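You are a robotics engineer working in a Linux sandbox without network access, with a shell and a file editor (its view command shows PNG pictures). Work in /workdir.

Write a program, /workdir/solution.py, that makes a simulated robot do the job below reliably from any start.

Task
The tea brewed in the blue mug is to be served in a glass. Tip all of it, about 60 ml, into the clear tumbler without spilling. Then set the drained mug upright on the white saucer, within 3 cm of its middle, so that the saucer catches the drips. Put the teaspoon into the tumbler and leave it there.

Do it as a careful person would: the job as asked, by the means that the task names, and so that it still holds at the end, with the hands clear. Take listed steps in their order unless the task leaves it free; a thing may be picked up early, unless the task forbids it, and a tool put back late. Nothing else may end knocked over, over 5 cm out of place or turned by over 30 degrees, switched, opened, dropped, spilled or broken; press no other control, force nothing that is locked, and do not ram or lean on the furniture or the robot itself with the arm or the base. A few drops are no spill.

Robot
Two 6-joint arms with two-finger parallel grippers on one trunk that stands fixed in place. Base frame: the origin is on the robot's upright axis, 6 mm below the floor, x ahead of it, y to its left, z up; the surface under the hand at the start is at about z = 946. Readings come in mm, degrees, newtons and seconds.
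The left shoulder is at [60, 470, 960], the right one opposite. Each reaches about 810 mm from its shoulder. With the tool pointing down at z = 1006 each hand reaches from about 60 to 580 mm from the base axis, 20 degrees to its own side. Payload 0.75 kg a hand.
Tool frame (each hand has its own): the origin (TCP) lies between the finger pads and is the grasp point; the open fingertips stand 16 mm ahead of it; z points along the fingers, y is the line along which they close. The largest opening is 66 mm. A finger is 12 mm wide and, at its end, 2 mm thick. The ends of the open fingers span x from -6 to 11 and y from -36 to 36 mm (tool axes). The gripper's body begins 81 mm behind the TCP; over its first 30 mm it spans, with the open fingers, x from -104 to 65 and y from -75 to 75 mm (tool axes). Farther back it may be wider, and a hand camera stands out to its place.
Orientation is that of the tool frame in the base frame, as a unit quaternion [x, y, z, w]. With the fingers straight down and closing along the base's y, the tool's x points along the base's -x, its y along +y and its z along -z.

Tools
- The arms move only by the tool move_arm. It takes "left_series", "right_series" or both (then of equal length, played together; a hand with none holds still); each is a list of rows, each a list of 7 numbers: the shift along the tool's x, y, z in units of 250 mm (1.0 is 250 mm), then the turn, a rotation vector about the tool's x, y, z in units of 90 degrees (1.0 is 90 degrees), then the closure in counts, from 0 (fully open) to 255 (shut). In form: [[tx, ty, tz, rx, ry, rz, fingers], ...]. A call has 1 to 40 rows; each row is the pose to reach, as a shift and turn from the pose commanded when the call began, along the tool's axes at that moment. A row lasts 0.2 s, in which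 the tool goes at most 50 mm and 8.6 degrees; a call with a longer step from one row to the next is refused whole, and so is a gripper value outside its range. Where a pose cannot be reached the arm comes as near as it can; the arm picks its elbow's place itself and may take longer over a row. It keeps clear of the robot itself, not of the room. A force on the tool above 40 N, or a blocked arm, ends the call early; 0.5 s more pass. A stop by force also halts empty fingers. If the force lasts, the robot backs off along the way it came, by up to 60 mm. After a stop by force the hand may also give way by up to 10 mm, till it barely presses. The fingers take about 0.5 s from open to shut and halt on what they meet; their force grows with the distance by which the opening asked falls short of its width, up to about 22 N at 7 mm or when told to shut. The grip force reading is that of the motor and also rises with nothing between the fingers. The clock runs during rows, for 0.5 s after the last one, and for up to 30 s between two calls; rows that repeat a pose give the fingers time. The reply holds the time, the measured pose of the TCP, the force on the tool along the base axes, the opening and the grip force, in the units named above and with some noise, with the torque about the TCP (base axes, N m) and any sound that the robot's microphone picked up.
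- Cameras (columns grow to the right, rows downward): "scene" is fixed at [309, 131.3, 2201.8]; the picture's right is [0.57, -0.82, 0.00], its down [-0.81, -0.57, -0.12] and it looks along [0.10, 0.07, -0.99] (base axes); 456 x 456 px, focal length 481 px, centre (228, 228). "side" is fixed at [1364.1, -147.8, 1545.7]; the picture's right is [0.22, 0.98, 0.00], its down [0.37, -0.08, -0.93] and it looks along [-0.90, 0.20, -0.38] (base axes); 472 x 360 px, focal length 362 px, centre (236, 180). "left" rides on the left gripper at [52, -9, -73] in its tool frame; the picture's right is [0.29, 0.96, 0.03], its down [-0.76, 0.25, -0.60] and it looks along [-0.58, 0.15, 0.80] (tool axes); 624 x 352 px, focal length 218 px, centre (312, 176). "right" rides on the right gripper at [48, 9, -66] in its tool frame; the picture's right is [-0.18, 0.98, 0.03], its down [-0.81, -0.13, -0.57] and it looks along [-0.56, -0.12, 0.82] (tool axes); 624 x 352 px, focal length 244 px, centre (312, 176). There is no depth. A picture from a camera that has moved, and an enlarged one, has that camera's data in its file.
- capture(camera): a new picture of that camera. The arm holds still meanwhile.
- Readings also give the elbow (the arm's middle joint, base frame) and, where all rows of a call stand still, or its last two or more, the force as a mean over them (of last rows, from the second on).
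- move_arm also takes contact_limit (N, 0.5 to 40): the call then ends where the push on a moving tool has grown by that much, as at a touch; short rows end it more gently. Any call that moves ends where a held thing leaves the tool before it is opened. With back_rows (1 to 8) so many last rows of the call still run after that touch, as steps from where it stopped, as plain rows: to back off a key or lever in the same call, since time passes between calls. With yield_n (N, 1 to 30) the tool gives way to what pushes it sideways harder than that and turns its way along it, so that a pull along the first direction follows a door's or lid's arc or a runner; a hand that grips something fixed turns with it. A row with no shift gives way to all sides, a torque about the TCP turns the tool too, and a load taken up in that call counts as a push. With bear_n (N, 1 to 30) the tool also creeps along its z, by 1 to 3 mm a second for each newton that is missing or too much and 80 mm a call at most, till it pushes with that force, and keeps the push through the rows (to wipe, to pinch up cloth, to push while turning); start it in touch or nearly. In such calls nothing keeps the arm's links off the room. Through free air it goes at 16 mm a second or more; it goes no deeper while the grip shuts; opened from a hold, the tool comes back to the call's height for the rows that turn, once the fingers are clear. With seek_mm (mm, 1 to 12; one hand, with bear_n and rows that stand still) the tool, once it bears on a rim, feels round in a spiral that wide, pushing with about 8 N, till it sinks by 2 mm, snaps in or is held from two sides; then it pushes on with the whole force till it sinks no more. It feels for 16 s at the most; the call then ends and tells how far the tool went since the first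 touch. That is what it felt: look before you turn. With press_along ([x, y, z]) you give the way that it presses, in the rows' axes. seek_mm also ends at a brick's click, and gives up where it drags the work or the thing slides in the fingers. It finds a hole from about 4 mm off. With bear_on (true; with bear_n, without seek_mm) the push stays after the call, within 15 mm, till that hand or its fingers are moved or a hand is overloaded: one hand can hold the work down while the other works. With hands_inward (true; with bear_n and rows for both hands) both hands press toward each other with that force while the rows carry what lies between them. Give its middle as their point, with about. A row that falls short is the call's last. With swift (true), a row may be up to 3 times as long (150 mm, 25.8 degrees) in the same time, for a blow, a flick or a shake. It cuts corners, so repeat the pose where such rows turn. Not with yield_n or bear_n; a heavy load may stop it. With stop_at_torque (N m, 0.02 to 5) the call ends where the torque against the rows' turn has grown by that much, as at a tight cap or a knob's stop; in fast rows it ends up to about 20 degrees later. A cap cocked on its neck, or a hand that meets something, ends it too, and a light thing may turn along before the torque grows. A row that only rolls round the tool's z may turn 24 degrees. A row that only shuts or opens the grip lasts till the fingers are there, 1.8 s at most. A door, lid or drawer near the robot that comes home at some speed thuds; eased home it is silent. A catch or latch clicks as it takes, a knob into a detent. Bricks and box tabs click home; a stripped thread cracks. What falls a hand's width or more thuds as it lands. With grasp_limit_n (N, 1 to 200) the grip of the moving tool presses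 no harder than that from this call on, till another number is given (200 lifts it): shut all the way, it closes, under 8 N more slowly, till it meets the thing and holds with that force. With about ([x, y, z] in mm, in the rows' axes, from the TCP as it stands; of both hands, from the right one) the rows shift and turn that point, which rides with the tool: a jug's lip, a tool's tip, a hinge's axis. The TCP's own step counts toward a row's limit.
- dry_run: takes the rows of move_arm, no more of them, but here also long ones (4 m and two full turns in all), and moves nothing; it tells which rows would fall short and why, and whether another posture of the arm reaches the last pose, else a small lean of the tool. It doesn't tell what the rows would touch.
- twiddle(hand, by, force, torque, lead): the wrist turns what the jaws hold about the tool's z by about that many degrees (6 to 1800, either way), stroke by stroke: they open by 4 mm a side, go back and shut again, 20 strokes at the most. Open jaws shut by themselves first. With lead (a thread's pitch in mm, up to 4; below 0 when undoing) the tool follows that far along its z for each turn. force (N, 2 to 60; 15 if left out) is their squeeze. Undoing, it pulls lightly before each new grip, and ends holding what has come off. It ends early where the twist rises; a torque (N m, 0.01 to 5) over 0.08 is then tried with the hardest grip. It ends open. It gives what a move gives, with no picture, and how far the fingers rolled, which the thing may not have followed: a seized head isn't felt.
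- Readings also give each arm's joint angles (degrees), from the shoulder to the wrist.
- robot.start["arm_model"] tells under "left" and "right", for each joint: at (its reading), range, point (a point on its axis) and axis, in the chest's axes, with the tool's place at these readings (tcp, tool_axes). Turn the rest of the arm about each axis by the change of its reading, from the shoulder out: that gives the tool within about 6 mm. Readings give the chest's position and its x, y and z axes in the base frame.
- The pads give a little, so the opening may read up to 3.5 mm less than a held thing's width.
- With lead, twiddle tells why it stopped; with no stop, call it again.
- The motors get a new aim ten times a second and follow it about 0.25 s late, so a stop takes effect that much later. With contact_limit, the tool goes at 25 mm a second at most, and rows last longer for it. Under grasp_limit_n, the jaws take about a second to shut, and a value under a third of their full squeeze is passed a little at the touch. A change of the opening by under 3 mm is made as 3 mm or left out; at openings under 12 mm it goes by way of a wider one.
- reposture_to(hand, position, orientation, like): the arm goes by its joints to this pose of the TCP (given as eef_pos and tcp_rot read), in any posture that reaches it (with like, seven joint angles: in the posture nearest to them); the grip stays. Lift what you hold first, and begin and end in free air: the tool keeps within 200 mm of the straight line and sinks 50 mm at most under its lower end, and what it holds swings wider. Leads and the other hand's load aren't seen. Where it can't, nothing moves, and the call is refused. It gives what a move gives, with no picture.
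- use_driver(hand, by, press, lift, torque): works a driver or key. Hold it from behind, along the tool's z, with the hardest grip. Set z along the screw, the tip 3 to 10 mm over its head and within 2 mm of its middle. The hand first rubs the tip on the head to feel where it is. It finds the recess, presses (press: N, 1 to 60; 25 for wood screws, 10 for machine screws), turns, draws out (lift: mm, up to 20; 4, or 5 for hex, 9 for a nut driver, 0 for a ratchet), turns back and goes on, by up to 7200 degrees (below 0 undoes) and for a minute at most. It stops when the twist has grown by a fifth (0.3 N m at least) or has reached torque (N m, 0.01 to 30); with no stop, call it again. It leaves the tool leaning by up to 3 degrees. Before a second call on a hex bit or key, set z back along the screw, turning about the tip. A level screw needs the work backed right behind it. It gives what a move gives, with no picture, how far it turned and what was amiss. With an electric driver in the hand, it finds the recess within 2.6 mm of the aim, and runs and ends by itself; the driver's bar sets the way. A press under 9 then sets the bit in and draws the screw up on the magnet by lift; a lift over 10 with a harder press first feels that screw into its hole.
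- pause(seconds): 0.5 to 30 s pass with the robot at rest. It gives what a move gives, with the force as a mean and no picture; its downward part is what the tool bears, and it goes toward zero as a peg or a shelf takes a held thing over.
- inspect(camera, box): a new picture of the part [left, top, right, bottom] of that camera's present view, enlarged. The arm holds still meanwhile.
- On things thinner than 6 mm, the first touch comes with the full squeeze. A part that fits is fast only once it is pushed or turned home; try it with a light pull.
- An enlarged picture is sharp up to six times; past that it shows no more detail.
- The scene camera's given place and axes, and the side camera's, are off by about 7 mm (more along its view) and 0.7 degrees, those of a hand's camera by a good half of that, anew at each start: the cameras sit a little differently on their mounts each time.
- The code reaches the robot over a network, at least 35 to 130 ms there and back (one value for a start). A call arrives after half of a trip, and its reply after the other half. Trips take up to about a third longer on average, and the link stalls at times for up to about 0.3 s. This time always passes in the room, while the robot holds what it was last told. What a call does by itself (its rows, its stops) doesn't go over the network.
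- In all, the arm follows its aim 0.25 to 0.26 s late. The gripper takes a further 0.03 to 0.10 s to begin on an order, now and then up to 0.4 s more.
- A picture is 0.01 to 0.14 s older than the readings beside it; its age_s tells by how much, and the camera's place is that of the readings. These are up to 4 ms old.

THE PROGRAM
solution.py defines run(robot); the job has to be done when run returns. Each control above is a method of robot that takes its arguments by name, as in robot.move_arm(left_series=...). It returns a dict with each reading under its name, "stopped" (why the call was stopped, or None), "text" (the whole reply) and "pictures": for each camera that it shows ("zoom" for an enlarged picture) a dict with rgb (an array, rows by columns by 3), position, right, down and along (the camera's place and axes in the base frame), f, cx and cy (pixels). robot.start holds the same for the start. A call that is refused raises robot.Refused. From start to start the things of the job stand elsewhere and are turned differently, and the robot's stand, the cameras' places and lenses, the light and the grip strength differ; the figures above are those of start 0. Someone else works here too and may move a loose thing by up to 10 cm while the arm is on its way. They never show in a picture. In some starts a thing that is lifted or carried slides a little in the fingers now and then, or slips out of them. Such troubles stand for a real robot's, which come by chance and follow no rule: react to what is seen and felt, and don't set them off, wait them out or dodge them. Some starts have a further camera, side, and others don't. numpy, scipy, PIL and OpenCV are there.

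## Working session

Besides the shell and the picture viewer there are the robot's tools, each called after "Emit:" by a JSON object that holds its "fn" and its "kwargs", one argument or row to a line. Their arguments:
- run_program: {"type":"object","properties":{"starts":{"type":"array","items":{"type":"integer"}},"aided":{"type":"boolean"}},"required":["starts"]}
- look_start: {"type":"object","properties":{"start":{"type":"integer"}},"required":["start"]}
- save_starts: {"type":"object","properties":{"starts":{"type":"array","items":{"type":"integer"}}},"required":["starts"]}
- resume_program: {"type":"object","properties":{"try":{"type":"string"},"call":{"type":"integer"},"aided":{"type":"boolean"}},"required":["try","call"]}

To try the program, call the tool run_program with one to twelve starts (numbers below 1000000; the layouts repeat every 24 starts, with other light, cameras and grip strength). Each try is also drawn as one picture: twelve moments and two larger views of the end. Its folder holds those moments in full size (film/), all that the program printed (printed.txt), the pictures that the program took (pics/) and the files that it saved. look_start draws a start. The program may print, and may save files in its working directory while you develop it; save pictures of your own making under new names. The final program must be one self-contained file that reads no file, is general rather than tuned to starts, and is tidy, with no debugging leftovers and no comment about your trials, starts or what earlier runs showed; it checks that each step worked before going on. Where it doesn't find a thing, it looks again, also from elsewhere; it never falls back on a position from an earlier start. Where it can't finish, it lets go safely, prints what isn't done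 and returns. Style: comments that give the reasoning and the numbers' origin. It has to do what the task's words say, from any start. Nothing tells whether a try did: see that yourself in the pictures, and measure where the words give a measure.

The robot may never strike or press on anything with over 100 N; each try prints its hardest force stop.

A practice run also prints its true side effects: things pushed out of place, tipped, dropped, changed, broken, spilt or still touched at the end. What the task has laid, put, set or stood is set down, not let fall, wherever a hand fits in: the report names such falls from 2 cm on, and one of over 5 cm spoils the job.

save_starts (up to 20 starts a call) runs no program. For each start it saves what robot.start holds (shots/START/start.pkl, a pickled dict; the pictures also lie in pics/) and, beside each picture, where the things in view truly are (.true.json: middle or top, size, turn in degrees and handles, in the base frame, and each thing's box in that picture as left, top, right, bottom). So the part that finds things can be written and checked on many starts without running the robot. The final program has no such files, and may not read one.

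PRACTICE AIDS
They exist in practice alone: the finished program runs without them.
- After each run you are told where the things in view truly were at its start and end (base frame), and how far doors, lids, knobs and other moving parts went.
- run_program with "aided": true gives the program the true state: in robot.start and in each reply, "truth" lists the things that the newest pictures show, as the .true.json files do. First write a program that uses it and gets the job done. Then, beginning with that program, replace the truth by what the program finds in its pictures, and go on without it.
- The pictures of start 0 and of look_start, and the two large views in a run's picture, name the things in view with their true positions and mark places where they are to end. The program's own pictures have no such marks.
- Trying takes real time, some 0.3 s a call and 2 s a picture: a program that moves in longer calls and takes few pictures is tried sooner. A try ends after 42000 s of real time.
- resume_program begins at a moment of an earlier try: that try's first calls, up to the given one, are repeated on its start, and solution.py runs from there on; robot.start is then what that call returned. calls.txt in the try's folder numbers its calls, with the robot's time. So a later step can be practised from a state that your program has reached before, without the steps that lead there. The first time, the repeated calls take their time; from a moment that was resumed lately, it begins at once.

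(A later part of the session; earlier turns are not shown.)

```bash
cd /workdir && cat src/p6_job.py | head -420
```

```text
# ---------------------------------------------------------------- handling a thing
Plan = namedtuple('Plan', 'cost way path righting')


class Hands:
    """Takes, carries and sets down one thing at a time."""

    def __init__(self, table, planner):
        self.table, self.planner = table, planner
        self.hold = None
        self.aloft = False      # whether the held thing has been lifted to its carrying height
        self.righting = 1.0     # the share of the slip's turn that the hand makes up for

    def actual(self):
        """The hold as it is, with the slip."""
        arm, _, grip = self.hold
        turned, sits = (arm.slip(share * arm.error) @ inv(grip.tool) for share in (self.righting, 1.0))
        return self.hold._replace(grip=grip._replace(tool=inv(placed(turned, sits))))

    def carried(self):
        """Where the held thing is believed to be."""
        return self.hold.arm.pose @ inv(self.actual().grip.tool)

    def plan(self, goals):
        """The best plan for the held thing. Righting it fully can put the hand's camera on the table,
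        so it may be set down aslant; it then comes upright by itself."""
        plans = []
        slip = np.linalg.norm(self.hold.arm.error[12:])
        # On its edge the mug would fall over from 38 degrees on.
        least = max(1 - 26 / max(slip, 1), 0)
        for self.righting in np.linspace(least, 1, 3) if goals[0].rights_itself and slip > 3 else (1.0,):
            cost, way, path = self.planner.onward(self.actual(), self.carried(), goals)
            plans.append(Plan(cost + ((1 - self.righting) * slip / 12) ** 2, way, path, self.righting))
        return min(plans, key=first)

    def set_out(self, plan):
        self.righting = plan.righting
        self.carry(plan.way)

    # ------------------------------------------------------------ looking
    def sight_ahead(self, arm, name):
        """Correct the arm by a thing on the table that its camera shows. Returns whether it did."""
        view, look, place = arm.view(), LOOKS[name], self.table.places[name]
        self.table.confirm(name)
        sight = view.trace(look[0], place)[0].mean(0) - view.pose[:3, 3]
        reach = 8 + 3 * arm.scatter()
        fits = []
        # The distance sets the size in the picture, which sliding the outline about cannot find.
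        for farther in reach * np.linspace(-0.7, 0.7, 7):
            poses = shift(*(farther * unit(sight))) @ place @ turn('z', (0, -4, 4))
            guess = view.search(look, poses, reach * view.f / np.linalg.norm(sight), 2.0)[0][1]
            fits.append(view.fit(look, guess, [8, 8, 8, 3, 3, 4], 6))
        fit = max(fits, key=lambda fit: fit.support * fit.in_view)
        if fit.in_view < 0.2 or fit.support < {'mug': 0.55, 'spoon': 0.5}[name]:
            # The arm may be farther off than was thought, so the next look searches more widely.
            arm.doubt[6:9, 6:9] += 4.0 ** 2 * np.eye(3)
            return False
        believed = arm.pose
        arm.learn(lambda error: believed @ inv(arm.links(error)[2]) @ place, fit, view, [0.7, 0.7, 0.7, 1.5, 1.5, 2])
        return True

    def sight_mug(self):
        """Correct arm and slip by where the overhead camera shows the held mug. Returns the picture."""
        arm, _, grip = self.hold

        def expect(error):
            return arm.links(error)[2] @ arm.slip(error) @ inv(grip.tool)

        pose = believed = expect(arm.error)
        view = self.table.zoom((pose @ shift(z=60))[:3, 3], 120, arm)
        # The glaze is 0.3 and more bluer than the table. Shadows reach 0.2, and the dark fingers 0.45.
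        blue, dark = view.excess('blue'), view.excess('dark')
        likeness = np.clip((blue - 0.23) / 0.12, -1, 1) * ((dark < 0.6) | (blue < 0.03) | (blue > 0.47))
        pivot = shift(*grip.tool[:3, 3])
        for reach, angles in ((20, (range(-24, 25, 8), range(-16, 17, 8), (-10, 0, 10))),
                              (6, [(-4, 0, 4)] * 2 + [range(-8, 9, 4)]), (4, [(-2, 0, 2)] * 3)):
            turned = [pose @ nudged(pivot, np.array([0, 0, 0, *a])) @ inv(pivot) for a in itertools.product(*angles)]
            pose = view.cover(likeness, mug_patches, turned, reach, believed)[1]
        # Counted from the rim's middle, a tilt leaves the plainest edges where they are.
        rim = shift(z=MUG_H)
        fit = view.fit(counted_from(rim, LOOKS['mug']), pose @ rim, [5, 5, 5, 2, 2, 3], 3)
        if fit.in_view > 0.35 and fit.support > 0.45:
            # A foot that hides under the rim gives no edge, but the filled shape has shown the tilt.
            fit.information[3:, 3:] += (np.eye(3) - np.outer(pose[:3, 2], pose[:3, 2])) / 4.0 ** 2
            arm.allow_slip([1.5, 0.5, 1.5, 2, 3, 2])
            arm.learn(lambda error: expect(error) @ rim, fit, view, [1, 1, 1, 1.5, 1.5, 2])
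        return view

    def sight_fingers(self, arm):
        """Correct the arm by where the overhead camera shows its fingers, unless the hand hides them."""
        view = self.table.zoom(arm.pose[:3, 3], 90, arm)
        # They are about 1.0 darker than the table, the tea 0.5.
        likeness = np.clip((view.excess('dark') - 0.7) / 0.15, -1, 1)
        turned = [nudged(arm.pose, np.array([0, 0, 0, 0, 0, yaw])) for yaw in range(-8, 9, 2)]
        agreement, pose = view.cover(likeness, finger_patches(arm.width), turned, 25, arm.pose)
        spine = [finger_corners(side, arm.width, s)[4:].mean(0) for side in (-1, 1) for s in range(8, 50, 4)]
        plain = values_at((likeness > 0) & (view.hidden == 0), view.project(apply(pose, np.array(spine))))
        if agreement > 0.55 and plain.mean() > 0.7:
            # This gives their place across the line of sight to about 3 mm, and nothing else.
            sight = unit((pose - view.pose)[:3, 3])
            information = np.pad(np.eye(3) - np.outer(sight, sight), (0, 3)) / 3.0 ** 2
            arm.learn(lambda error: arm.links(error)[2], Fit(pose, information, 1.0, agreement), view, np.ones(6))

    # ------------------------------------------------------------ acting
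    def approach(self, hold):
        """Bring the open jaws to 30 mm before the grip, looking on the way. Returns the pose ahead."""
        arm, branch, grip = hold
        top, high, low, near, entry = way_in(arm, self.table.places[grip.name] @ grip.entry)
        arm.way_back = []
        arm.swing_to(top, branch)
        arm.way_back = [top]
        seen = False
        for station in (high, low, near, entry @ shift(z=-30)):
            arm.go([station], 70.0)
            arm.way_back.insert(0, station)
            # From afar one good look will do. Close by, a thing that isn't seen may have been moved.
            seen = self.sight_ahead(arm, grip.name) or (seen and station is low)
            if not seen and station is not high:
                raise Trouble(f'the {arm.side} hand does not see the {grip.name} where it should be')
            if station is low:
                arm.set_opening(grip.opening)
        return entry

    def take(self, hold):
        arm, _, grip = hold
        entry = self.approach(hold)
        place = as_gripped(grip, self.table.places[grip.name])
        if grip.name == 'spoon':
            # The handle is 3 mm high, so the tips have to be on the table. Slanted jaws leave it as they close.
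            arm.settle(shift(z=12) @ entry, 1.5)
            arm.touch_down(shift(z=12) @ entry)
            arm.set_opening(LOOSE)
            arm.touch_down(shift(z=arm.pose[2, 3] - entry[2, 3]) @ entry)
            arm.error[8] += np.clip(entry[2, 3] - arm.pose[2, 3], -5, 5)
        else:
            arm.settle(entry @ shift(z=-26), 1.5)
            arm.go([entry], 30.0)
            arm.opening = LOOSE
            arm.go([place @ grip.tool], 15.0, touching=True)
        arm.set_opening(0.0)
        arm.wait(0.5)
        if not grip.widths[0] < arm.width < grip.widths[1]:
            width = arm.width
            arm.set_opening(grip.opening)
            raise Trouble(f'the jaws shut to {width:.1f} mm, which is not the {grip.name}')
        self.hold, self.righting = hold, 1.0
        balls = CARRIED[grip.name]
        arm.cargo = np.c_[apply(inv(grip.tool), balls[:, :3]), balls[:, 3]]
        arm.allow_slip([2, 1, 2, 6, 6, 6], anew=True)
        self.lift(place)

    def lift(self, place):
        arm, _, grip = self.hold
        _, drawn, lifted = self.planner.lift_off(self.hold, place)
        if apart(drawn, place) > 1:
            self.carry([drawn], 25.0, touching=True)
        arm.bear(float(grip.name == 'mug'))
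        self.carry([lifted], 40.0)
        if self.carried()[2, 3] < lifted[2, 3] - 12:
            raise Trouble(f'the {arm.side} arm does not get the {grip.name} up')
        self.aloft = True
        if grip.name == 'mug':
            self.sight_mug()

    def carry(self, poses, speed=90.0, spin=25.0, touching=False):
        arm, _, grip = self.actual()
        arm.go(np.asarray(poses) @ grip.tool, speed, spin, touching)
        if arm.width < EMPTY:
            raise Trouble(f'the {grip.name} has slipped out of the jaws')

    def set_down(self, place):
        arm, _, grip = self.actual()
        above = shift(z=12) @ place @ grip.tool
        arm.settle(above, 2.0, 40.0)
        arm.touch_down(above)
        self.let_go()

    def let_go(self):
        arm, _, grip = self.hold
        self.aloft = False
        # The arm would spring up by the weight that it no longer bears.
        arm.bear(0.0)
        out = arm.pose
        if grip.name == 'mug' and grip.firm:
            # With the grip eased, the hand goes along as the mug comes upright on its foot.
            slant = np.radians(tilt_of(out @ arm.slip(arm.error) @ inv(grip.tool)))
            out = self.carried() @ grip.tool @ inv(arm.slip(self.righting * arm.error))
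            out = shift(z=-MUG_FOOT_R * np.sin(slant)) @ out
            arm.squeeze = 3.0
            arm.go([out], 10.0, touching=True)
        for _ in range(3):
            arm.set_opening(LOOSE + 2)
            arm.go([out @ shift(z=-45)], 30.0)
            # Jaws that shut on nothing show that the thing has stayed behind.
            arm.set_opening(0.0)
            if arm.width < EMPTY:
                self.forget(way_in(arm, out)[2::-1])
                arm.retire()
                return
            arm.set_opening(LOOSE)
            out = shift(z=out[2, 3] - arm.pose[2, 3] - 4) @ arm.pose
            arm.go([out], 15.0, touching=True)
        raise Trouble(f'the {grip.name} does not come off the fingers')

    def forget(self, way_back):
        """Note that the hand is empty."""
        arm = self.hold.arm
        arm.bear(0.0)
        arm.squeeze, arm.cargo, arm.way_back = FIRM, np.zeros((0, 4)), list(way_back)
        self.hold, self.aloft = None, False

    def put_aside(self, plan):
        if not plan.way:
            raise Trouble(f'there is no way on with the {self.hold.grip.name}')
        self.set_out(plan)
        if self.hold.grip.name == 'mug':
            self.sight_mug()
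        self.set_down(plan.path[-1])

    def recover(self, again):
        """After trouble, bring a held thing to where it is safe. again: that did not help last time."""
        arm, _, grip = self.hold
        if arm.width < EMPTY:
            back = arm.pose @ shift(z=-35)
            self.forget([back, overhead(arm, back)])
        elif not self.aloft:
            if arm.load:
                # The shoulder may be weaker than was thought; the next plan asks less of it.
                arm.strength -= 0.08
            if not arm.opening:
                arm.touch_down(arm.pose)
            self.let_go()
        elif again or grip.name == 'spoon':
            arm.go([shift(z=max(TABLE + 220 - arm.pose[2, 3], 0)) @ arm.pose, overhead(arm, arm.pose)], 50.0)
        else:
            self.carry([shift(z=max(TABLE + CARRY - self.carried()[2, 3], 0)) @ self.carried()], 40.0)


# ---------------------------------------------------------------- the job
Step = namedtuple('Step', 'text thing target goal action done')


def tea_shows(view, vessel):
    """How much browner than the picture as a whole a vessel's inside is. The line of sight through
    the axis at half height passes the rim and meets the tea wherever the vessel stands."""
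    brown = view.shade('brown')
    spots = [(x, y, 55.0) for x in range(-8, 9, 2) for y in range(-8, 9, 2)]
    return float(np.median(values_at(brown, view.project(apply(vessel, np.array(spots))))) - np.median(brown))


def spoon_shows(view, glass):
    """The share of the tea's face that has sharp edges, as far as it shows through the glass's mouth.
    Tea alone has none; it stands about 25 mm high, and 7 mm are kept from its gleaming border."""
    inside = np.zeros_like(view.hidden)
    for radius, height in ((26, 25), (GLASS_R - 7, GLASS_H)):
        circle = view.project(apply(glass, radius * heading(np.arange(0, 360, 10.0)) + height * UP))
        inside += cv2.fillConvexPoly(np.zeros_like(inside), circle.astype(np.int32), 1)
    face = (inside == 2) & (view.hidden == 0)
    # The grain makes steps of up to 0.1 in this shade, and steel against tea about 0.5.
    steps = cv2.morphologyEx(cv2.GaussianBlur(view.shade('pale'), (0, 0), 1.5), cv2.MORPH_GRADIENT, disc(5))
    return np.sum(steps[face] > 0.2) / (face.sum() + 1)


class Job:
    ROUNDS, PATIENCE = 24, 6    # steps, detours and retries in all, and troubles in a row

    def __init__(self, robot):
        self.robot = robot
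        self.arms = [Arm(robot, side) for side in ('left', 'right')]
        self.table = Table(robot, self.arms)
        self.planner = Planner(self.table, self.arms)
        self.hands = Hands(self.table, self.planner)
        self.unseen = list(LOOKS)
        self.pours, self.drained, self.spoon_in_glass = 0, False, False
        self.steps = [
            Step('tip the tea into the tumbler', 'mug', 'glass', pouring, self.pour, lambda: self.drained),
            Step('set the mug on the saucer', 'mug', 'saucer', onto_saucer, self.stand_on_saucer, self.on_saucer),
            Step('put the spoon into the tumbler', 'spoon', 'glass', into_glass, self.put_in_glass,
                 lambda: self.spoon_in_glass)]

    # ------------------------------------------------------------ finding the things
    def find_spoon(self, views):
        """Look first where it ought to be. One that slipped out of the jaws may have fallen into the glass."""
        glass = self.table.fits.get('glass')
        shows = self.drained and 'glass' not in self.unseen and spoon_shows(glass.view, glass.pose) > 0.05
        on_table = not (shows and self.spoon_in_glass) and self.table.find('spoon', views)
        self.spoon_in_glass = shows and not on_table
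        if self.spoon_in_glass:
            self.table.places.pop('spoon', None)
        return on_table or shows

    def search(self, views):
        for name in list(self.unseen):
            if self.find_spoon(views) if name == 'spoon' else self.table.find(name, views):
                self.unseen.remove(name)

    def survey(self):
        """Find all things anew. What isn't found may lie under an arm, so then the arms swing to
        either side, and all other cameras help to look."""
        table, hold = self.table, self.hands.hold
        self.unseen = [name for name in LOOKS if not hold or name != hold.grip.name]
        table.whole = table.capture('scene')
        self.search([table.whole])
        if self.unseen:
            tops = [overhead(arm, arm.pose) for arm in self.arms]
            for outward in (40, -30):
                for arm, top in zip(self.arms, tops):
                    swing = standing(arm.shoulder, outward * np.sign(arm.shoulder[1])) @ shift(*-arm.shoulder)
                    if outward > 0 or not hold:
                        arm.way_back = []
                        arm.go([top, swing @ top], 80.0)
                self.search([table.capture(camera) for camera in ('scene', 'side')
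                             if camera in self.robot.start['pictures']] + [arm.view() for arm in self.arms])
                if not self.unseen:
                    break
            self.retire()
        if table.places and not table.bare:
            table.level()
        if table.places and not hold:
            table.chart()

    def retire(self):
        for arm in self.arms:
            if not self.hands.hold or arm is not self.hands.hold.arm:
                arm.retire()

    # ------------------------------------------------------------ the steps
    def pour(self, path):
        hands, arm = self.hands, self.hands.hold.arm
        tools = path @ hands.actual().grip.tool
        try:
            # Up to 55 degrees nothing runs out; till then the aim is checked and mended.
            for begin, end in ((0, 1), (1, 4), (4, 5)):
                hands.carry(path[begin:end], 60.0, 15.0)
                hands.sight_mug()
                self.table.confirm('glass')
                tools[end:] = path[end:] @ hands.actual().grip.tool
                if np.isinf(self.planner.cost(hands.actual(), tools[None, end:], lifted=True)[0]):
                    raise Trouble('the mug has slid too far in the fingers to be tipped this way')
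            hands.carry(path[4:5], 30.0, 10.0)
            # Then briskly: a trickle would cling to the mug's wall and break into drops that splash.
            hands.carry(path[5:], 120.0, 30.0)
            arm.wait(5.0)
            self.pours += 1
        finally:
            # The hand goes back the way it came, which is known to be free.
            if arm.width > EMPTY:
                passed = max(np.sum(POUR[:, 0] < tilt_of(hands.carried())), 1)
                arm.go(tools[:passed][::-1], 60.0, 20.0)
        view = hands.sight_mug()
        # Tea reads about 0.7 and the wet floor under 0.4. If it is still there, it is tipped once more.
        self.drained = tea_shows(view, hands.carried()) < 0.5 or self.pours >= 2

    def stand_on_saucer(self, path):
        for station in (path[0], shift(z=20) @ path[-1]):
            self.hands.carry([station], 40.0)
            self.hands.sight_mug()
            self.table.confirm('saucer')
        self.hands.set_down(path[-1])

    def on_saucer(self):
        """The task allows 30 mm; 8 of them are kept for the error of the measurement."""
        places = self.table.places
        held = self.hands.hold and self.hands.hold.grip.name == 'mug'
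        return not held and not {'mug', 'saucer'} & set(self.unseen) and apart(places['mug'], places['saucer']) < 22

    def put_in_glass(self, path):
        hands = self.hands
        for station in path[:2]:
            hands.carry([station], 50.0)
            hands.sight_fingers(hands.hold.arm)
            self.table.confirm('glass')
        hands.carry(path[1:], 30.0)
        hands.let_go()
        self.spoon_in_glass = True

    def advance(self, steps):
        """Do the first of the steps, or move its thing to where it can be done."""
        step, hands, planner, places = steps[0], self.hands, self.planner, self.table.places
        name = step.thing
        for needed in (name, step.target):
            if needed in self.unseen:
                raise Trouble(f'the {needed} is not to be seen')
        goals = [s.goal(places[s.target]) for s in steps if s.thing == name and s.target in places]
        if not hands.hold:
            cost, hold = planner.best_hold(name, places[name], goals)
            if cost > planner.REGRIP:
                detour, mover = planner.best_hold(name, places[name], [planner.better_places(name, goals)])
                hold = mover if detour + planner.REGRIP < cost else hold
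            if not hold:
                raise Trouble(f'no hand can reach the {name}')
            # It stays on this list unless it works.
            planner.failed.append(hold)
            hands.take(hold)
            planner.failed.pop()
        plan = hands.plan(goals)
        if plan.cost > planner.REGRIP:
            detour = hands.plan([planner.better_places(name, goals)])
            if detour.cost + planner.REGRIP <= plan.cost:
                hands.put_aside(detour)
                return
        self.table.confirm(step.target)
        hands.set_out(plan)
        step.action(plan.path)

    def work(self):
        """Go on with the first step that the pictures don't show as done."""
        troubles = 0
        for _ in range(self.ROUNDS):
            try:
                if troubles and self.hands.hold:
                    self.hands.recover(troubles > 1)
                if troubles or not self.hands.hold:
                    self.retire()
                    self.survey()
                steps = [step for step in self.steps if not step.done()]
                if not steps or troubles >= self.PATIENCE:
                    return
                self.advance(steps)
                troubles = 0
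```

```bash
cd /workdir && tail -n +420 src/p6_job.py; cat devhook.py
```

```text
                troubles = 0
            except (Trouble, self.robot.Refused) as trouble:
                print('Trouble:', trouble)
                troubles += 1

    def leave(self):
        """Set down what is still held, on bare table if there is a way there, and take the hands away."""
        hands = self.hands
        if hands.hold:
            plan = hands.plan([setting_down(self.planner.bare_places(hands.hold.grip.name))])
            if plan.way:
                hands.put_aside(plan)
            else:
                hands.righting = 0.0
                hands.set_down(shift(z=TABLE - hands.carried()[2, 3]) @ upright(hands.carried()))
        self.retire()


def run(robot):
    job = Job(robot)
    for part in (job.work, job.leave):
        try:
            part()
        except (Trouble, robot.Refused) as trouble:
            print('Trouble:', trouble)
    undone = [step.text for step in job.steps if not step.done()]
    print('Not done: ' + '; '.join(undone) if undone else 'Done.')

# ======================= dev hook
import pickle as _pk, traceback as _tb, time as _tm
_L=[];_F=open('log.txt','w');_S={'clock':0,'truth':{},'n':0,'job':None,'pic':0}
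def _log(*a): print(f"[{_S['n']:3d} {_S['clock']:6.1f}]",*a,file=_F,flush=True)
def _r(v,d=1): return str((np.round(v,d) if d else np.round(v).astype(int)).tolist()).replace(', ',' ').replace('-0.0','0').replace('0.0 ','0 ')
_NM={'mug':'blue mug','glass':'tumbler','saucer':'saucer','spoon':'teaspoon'}
class _Robot:
    def __init__(s,r): s._r=r;s.start=r.start;s.Refused=r.Refused;s._note(r.start)
    def _note(s,o):
        _S['clock']=o.get('clock',_S['clock'])
        for t in o.get('truth') or []:
            old=_S['truth'].get(t['name'])
            if old is None or np.abs(np.subtract(old['centre'],t['centre'])).max()>0.9:
                _S['truth'][t['name']]=t
                if t['name'] in _NM.values() or old: _log('   TRUTH',t['name'],*[str(t.get(k,'')).replace('.0','') for k in('centre','yaw','tilt','foot_top_z','handles')])
    def __getattr__(s,k):
        f=getattr(s._r,k)
        def g(**kw):
            try: o=f(**kw)
            except Exception as e: _log('REFUSED',k,e);raise
            _S['n']+=1;s._note(o)
            tx=o.get('text','')
            if o.get('stopped'): _log('STOPPED',k,o['stopped'])
            for key in o:
                if 'sound' in key and o[key]: _log('SOUND',o[key])
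            _L.append((_S['n'],k,tx[:1500]))
            return o
        return g
def _wrap(cls,name,before=None,after=None):
    f=getattr(cls,name)
    def g(self,*a,**kw):
        b=before(self,*a,**kw) if before else None
        try: o=f(self,*a,**kw)
        except Trouble as e:
            if not getattr(e,'seen',0): e.seen=1;_log('TROUBLE in',name,e)
            raise
        if after: after(self,o,b,*a,**kw)
        return o
    setattr(cls,name,g)
def _fit(view,fit,b,look,guess,sigma,slack=4.0):
    who=[f.name for f in _tb.extract_stack() if f.name not in('g','_fit','fit','<genexpr>','<dictcomp>','<listcomp>')][-2:]
    if who[-1]=='find_mount': return
    im=(255*(view.rgb/255.)**.75).astype('u1');im[view.hidden>0,1]//=2;im=np.ascontiguousarray(im)
    for u,v in view.trace(look[0],fit.pose)[1]:
        if abs(u)<3000 and abs(v)<3000: cv2.circle(im,(int(round(u)),int(round(v))),1,(255,0,0),-1)
    if not hasattr(view,'num'): _S['pic']+=1;view.num=_S['pic']
    tag=f"{view.num} {who[0]}.{who[1]} v{fit.in_view:.2f} s{fit.support:.2f}"
    cv2.putText(im,tag,(4,20),0,.7,(0,255,0),2);cv2.imwrite(f'f{view.num:03d}.jpg',im[...,::-1])
    _log('  fit',tag,look[1],_r(twist_between(guess,fit.pose)))
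_wrap(View,'fit',None,_fit)
_wrap(Arm,'learn',lambda s,*a:s.pose,lambda s,o,b,expect,fit,view,sigma:_log('  learn',s.side,'d',_r(twist_between(b,s.pose)),'res',_r(twist_between(expect(s.error),fit.pose)),'slip',_r(s.error[9:]) if s.cargo.size else '','sc',_r(s.scatter())))
_wrap(Arm,'follow',None,lambda s,o,b,path,touching=False:_log(' move',s.side[0],len(path),'at',_r(s.pose[:3,3],0),'off',_r(twist_between(path[-1],s.pose)),'q',_r(s.q,0),'w',s.width,'T' if touching else ''))
_wrap(Arm,'swing_to',None,lambda s,o,b,pose,br:_log(' swing',s.side[0],'at',_r(s.pose[:3,3],0),'off',_r(twist_between(pose,s.pose)),'q',_r(s.q,0)))
_wrap(Arm,'set_opening',None,lambda s,o,b,w:_log(' open',w,s.width))
def _view(s,v,b):
    j=_S['job'];_pk.dump(dict(rgb=v.rgb,pose=v.pose,f=v.f,centre=v.centre,hidden=v.hidden,mount=s.mount,tool=s.pose,places=dict(j.table.places),grip=j.hands.hold and j.hands.hold.grip.tool,truth=dict(_S['truth']),width=s.width),open(f"h{_S['pic']+1:03d}.pkl",'wb'))
_wrap(Arm,'view',None,_view)
_wrap(Table,'find',None,lambda s,o,b,name,*a:_log('find',name,o and (_r(s.places[name][:3,3]),_r(bearing(s.places[name][:3,0])),'above',_r(s.fits[name].above))))
_wrap(Table,'level',None,lambda s,o,b:_log('level',_r(s.rise),{k:_r(p[:2,3]) for k,p in s.places.items()}))
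_wrap(Table,'confirm')
def _hd(h): return h and f"{h.arm.side} {h.branch} {h.grip.name} p{_r(h.grip.tool[:3,3],0)} z{_r(h.grip.tool[:3,2],2)} x{_r(h.grip.tool[:3,0],2)} serves={h.grip.firm}"
_wrap(Planner,'best_hold',None,lambda s,o,b,*a,**k:_log('best_hold',_r(o[0],2),_hd(o[1])))
def _car(j,*a,**k):
    if not j.hold: return
    P=j.carried();n=j.hold.grip.name;pt=(P@(shift(73,0,55) if n=='mug' else shift(0,0,7)))[:3,3];s=''
    t=_S['truth'].get(_NM[n]);g=_S['truth'].get('tumbler')
    if t and g:
        off=np.array([*g['centre'][:2],g['foot_top_z'][0]])-j.table.places['glass'][:3,3]
        try:
            tp=t['centre']
            if n=='mug':
                h=t['handles'];h=h[0] if isinstance(h,list) and not np.isscalar(h[0]) else h
                tp=h if not isinstance(h,dict) else [v for v in h.values() if isinstance(v,list) and len(v)==3][0]
            if n=='mug': A=j.hold.arm;pt=(A.pose@A.slip(A.error)@inv(j.hold.grip.tool)@shift(73,0,55))[:3,3]
            s=f'TRUE-BELIEF {_r(np.array(tp)-off-pt)}'
            if n=='spoon': s+=f" TIP {_r(np.array(tp)+70*unit(np.subtract(tp,t['handles'][0]))-off-(P@shift(70,0,7))[:3,3],0)}"
        except Exception as e: s=repr(e)
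    _log('  held',n,_r(pt),'tilt',_r(tilt_of(P)),'yaw',_r(bearing(P[:3,0])),s)
for _n in('carry','sight_mug','sight_fingers'): _wrap(Hands,_n,None,_car)
for _c in(Job,Hands):
  for _n in [k for k in vars(_c) if k in('take','pour','stand_on_saucer','put_in_glass','set_down','let_go','recover','survey','lift','put_aside','advance','leave')]:
    _wrap(_c,_n,(lambda n:lambda j,*a,**k:(isinstance(j,Job) and _S.update(job=j),_log('==',n)))(_n))
def _zoom(s,v,b,*a,**k):
    j=_S['job'];H=j.hands.hold
    if H and len(a)>2: _pk.dump(dict(jpg=cv2.imencode('.jpg',v.rgb,[1,95])[1],pose=v.pose,f=v.f,centre=v.centre,hidden=cv2.imencode('.png',v.hidden)[1],tool=H.arm.pose,carried=j.hands.carried(),name=H.grip.name,places=dict(s.places),truth=dict(_S['truth']),width=H.arm.width),open(f"z{_S['pic']+1:03d}.pkl",'wb'))
_wrap(Table,'zoom',None,_zoom)
def _fw(name):
    f=globals()[name]
    def g(*a):
        o=f(*a);_log('CHECK',name,o);return o
    globals()[name]=g
_fw('tea_shows');_fw('spoon_shows')
def _sv(j,o,b):
    for k in('mug','glass'):
        if k in j.table.fits and k not in j.unseen: _log('  tea in',k);tea_shows(j.table.fits[k].view,j.table.fits[k].pose)
_wrap(Job,'survey',None,_sv)
_wrap(Hands,'plan',None,lambda s,o,b,g:_log('plan',_r(o.cost,2),o.righting,o.way and (len(o.way),_r(o.path[-1][:3,3],0))))
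_run=run
def run(robot):
    try: _run(_Robot(robot))
    except Exception: _log(_tb.format_exc());print(_tb.format_exc()[-400:])
    _log('END');print('clock',_S['clock'],'calls',_S['n']);_pk.dump(_L,open('texts.pkl','wb'))
def _dump(h,goals):
    j=_S['job']
    _pk.dump(dict(arms=[{k:v for k,v in vars(a).items() if k!='robot'} for a in j.arms],places=dict(j.table.places),others=j.table.others,bare=(j.table.bare[0].pose,j.table.bare[0].f,j.table.bare[0].centre,j.table.bare[1].astype('f2')),hold=(j.arms.index(h.hold.arm),h.hold.branch,tuple(h.hold.grip)),drained=j.drained),open(f"p{_S['n']:03d}.pkl",'wb'))
_wrap(Hands,'plan',_dump)
_wrap(Hands,'take',lambda s,h:_log('HOLD',_hd(h)))
def _hv(h,arm):
    p=arm.robot.capture(camera=arm.side)['pictures'][arm.side];cv2.imwrite(f"s{_S['n']:03d}.jpg",p['rgb'][...,::-1],[1,95])
    _pk.dump(dict(f=p['f'],mount=arm.mount,tool=arm.pose,grip=h.hold.grip.tool,places=dict(h.table.places),truth=dict(_S['truth']),width=arm.width),open(f"s{_S['n']:03d}.pkl",'wb'))
_wrap(Hands,'sight_fingers',_hv)
```

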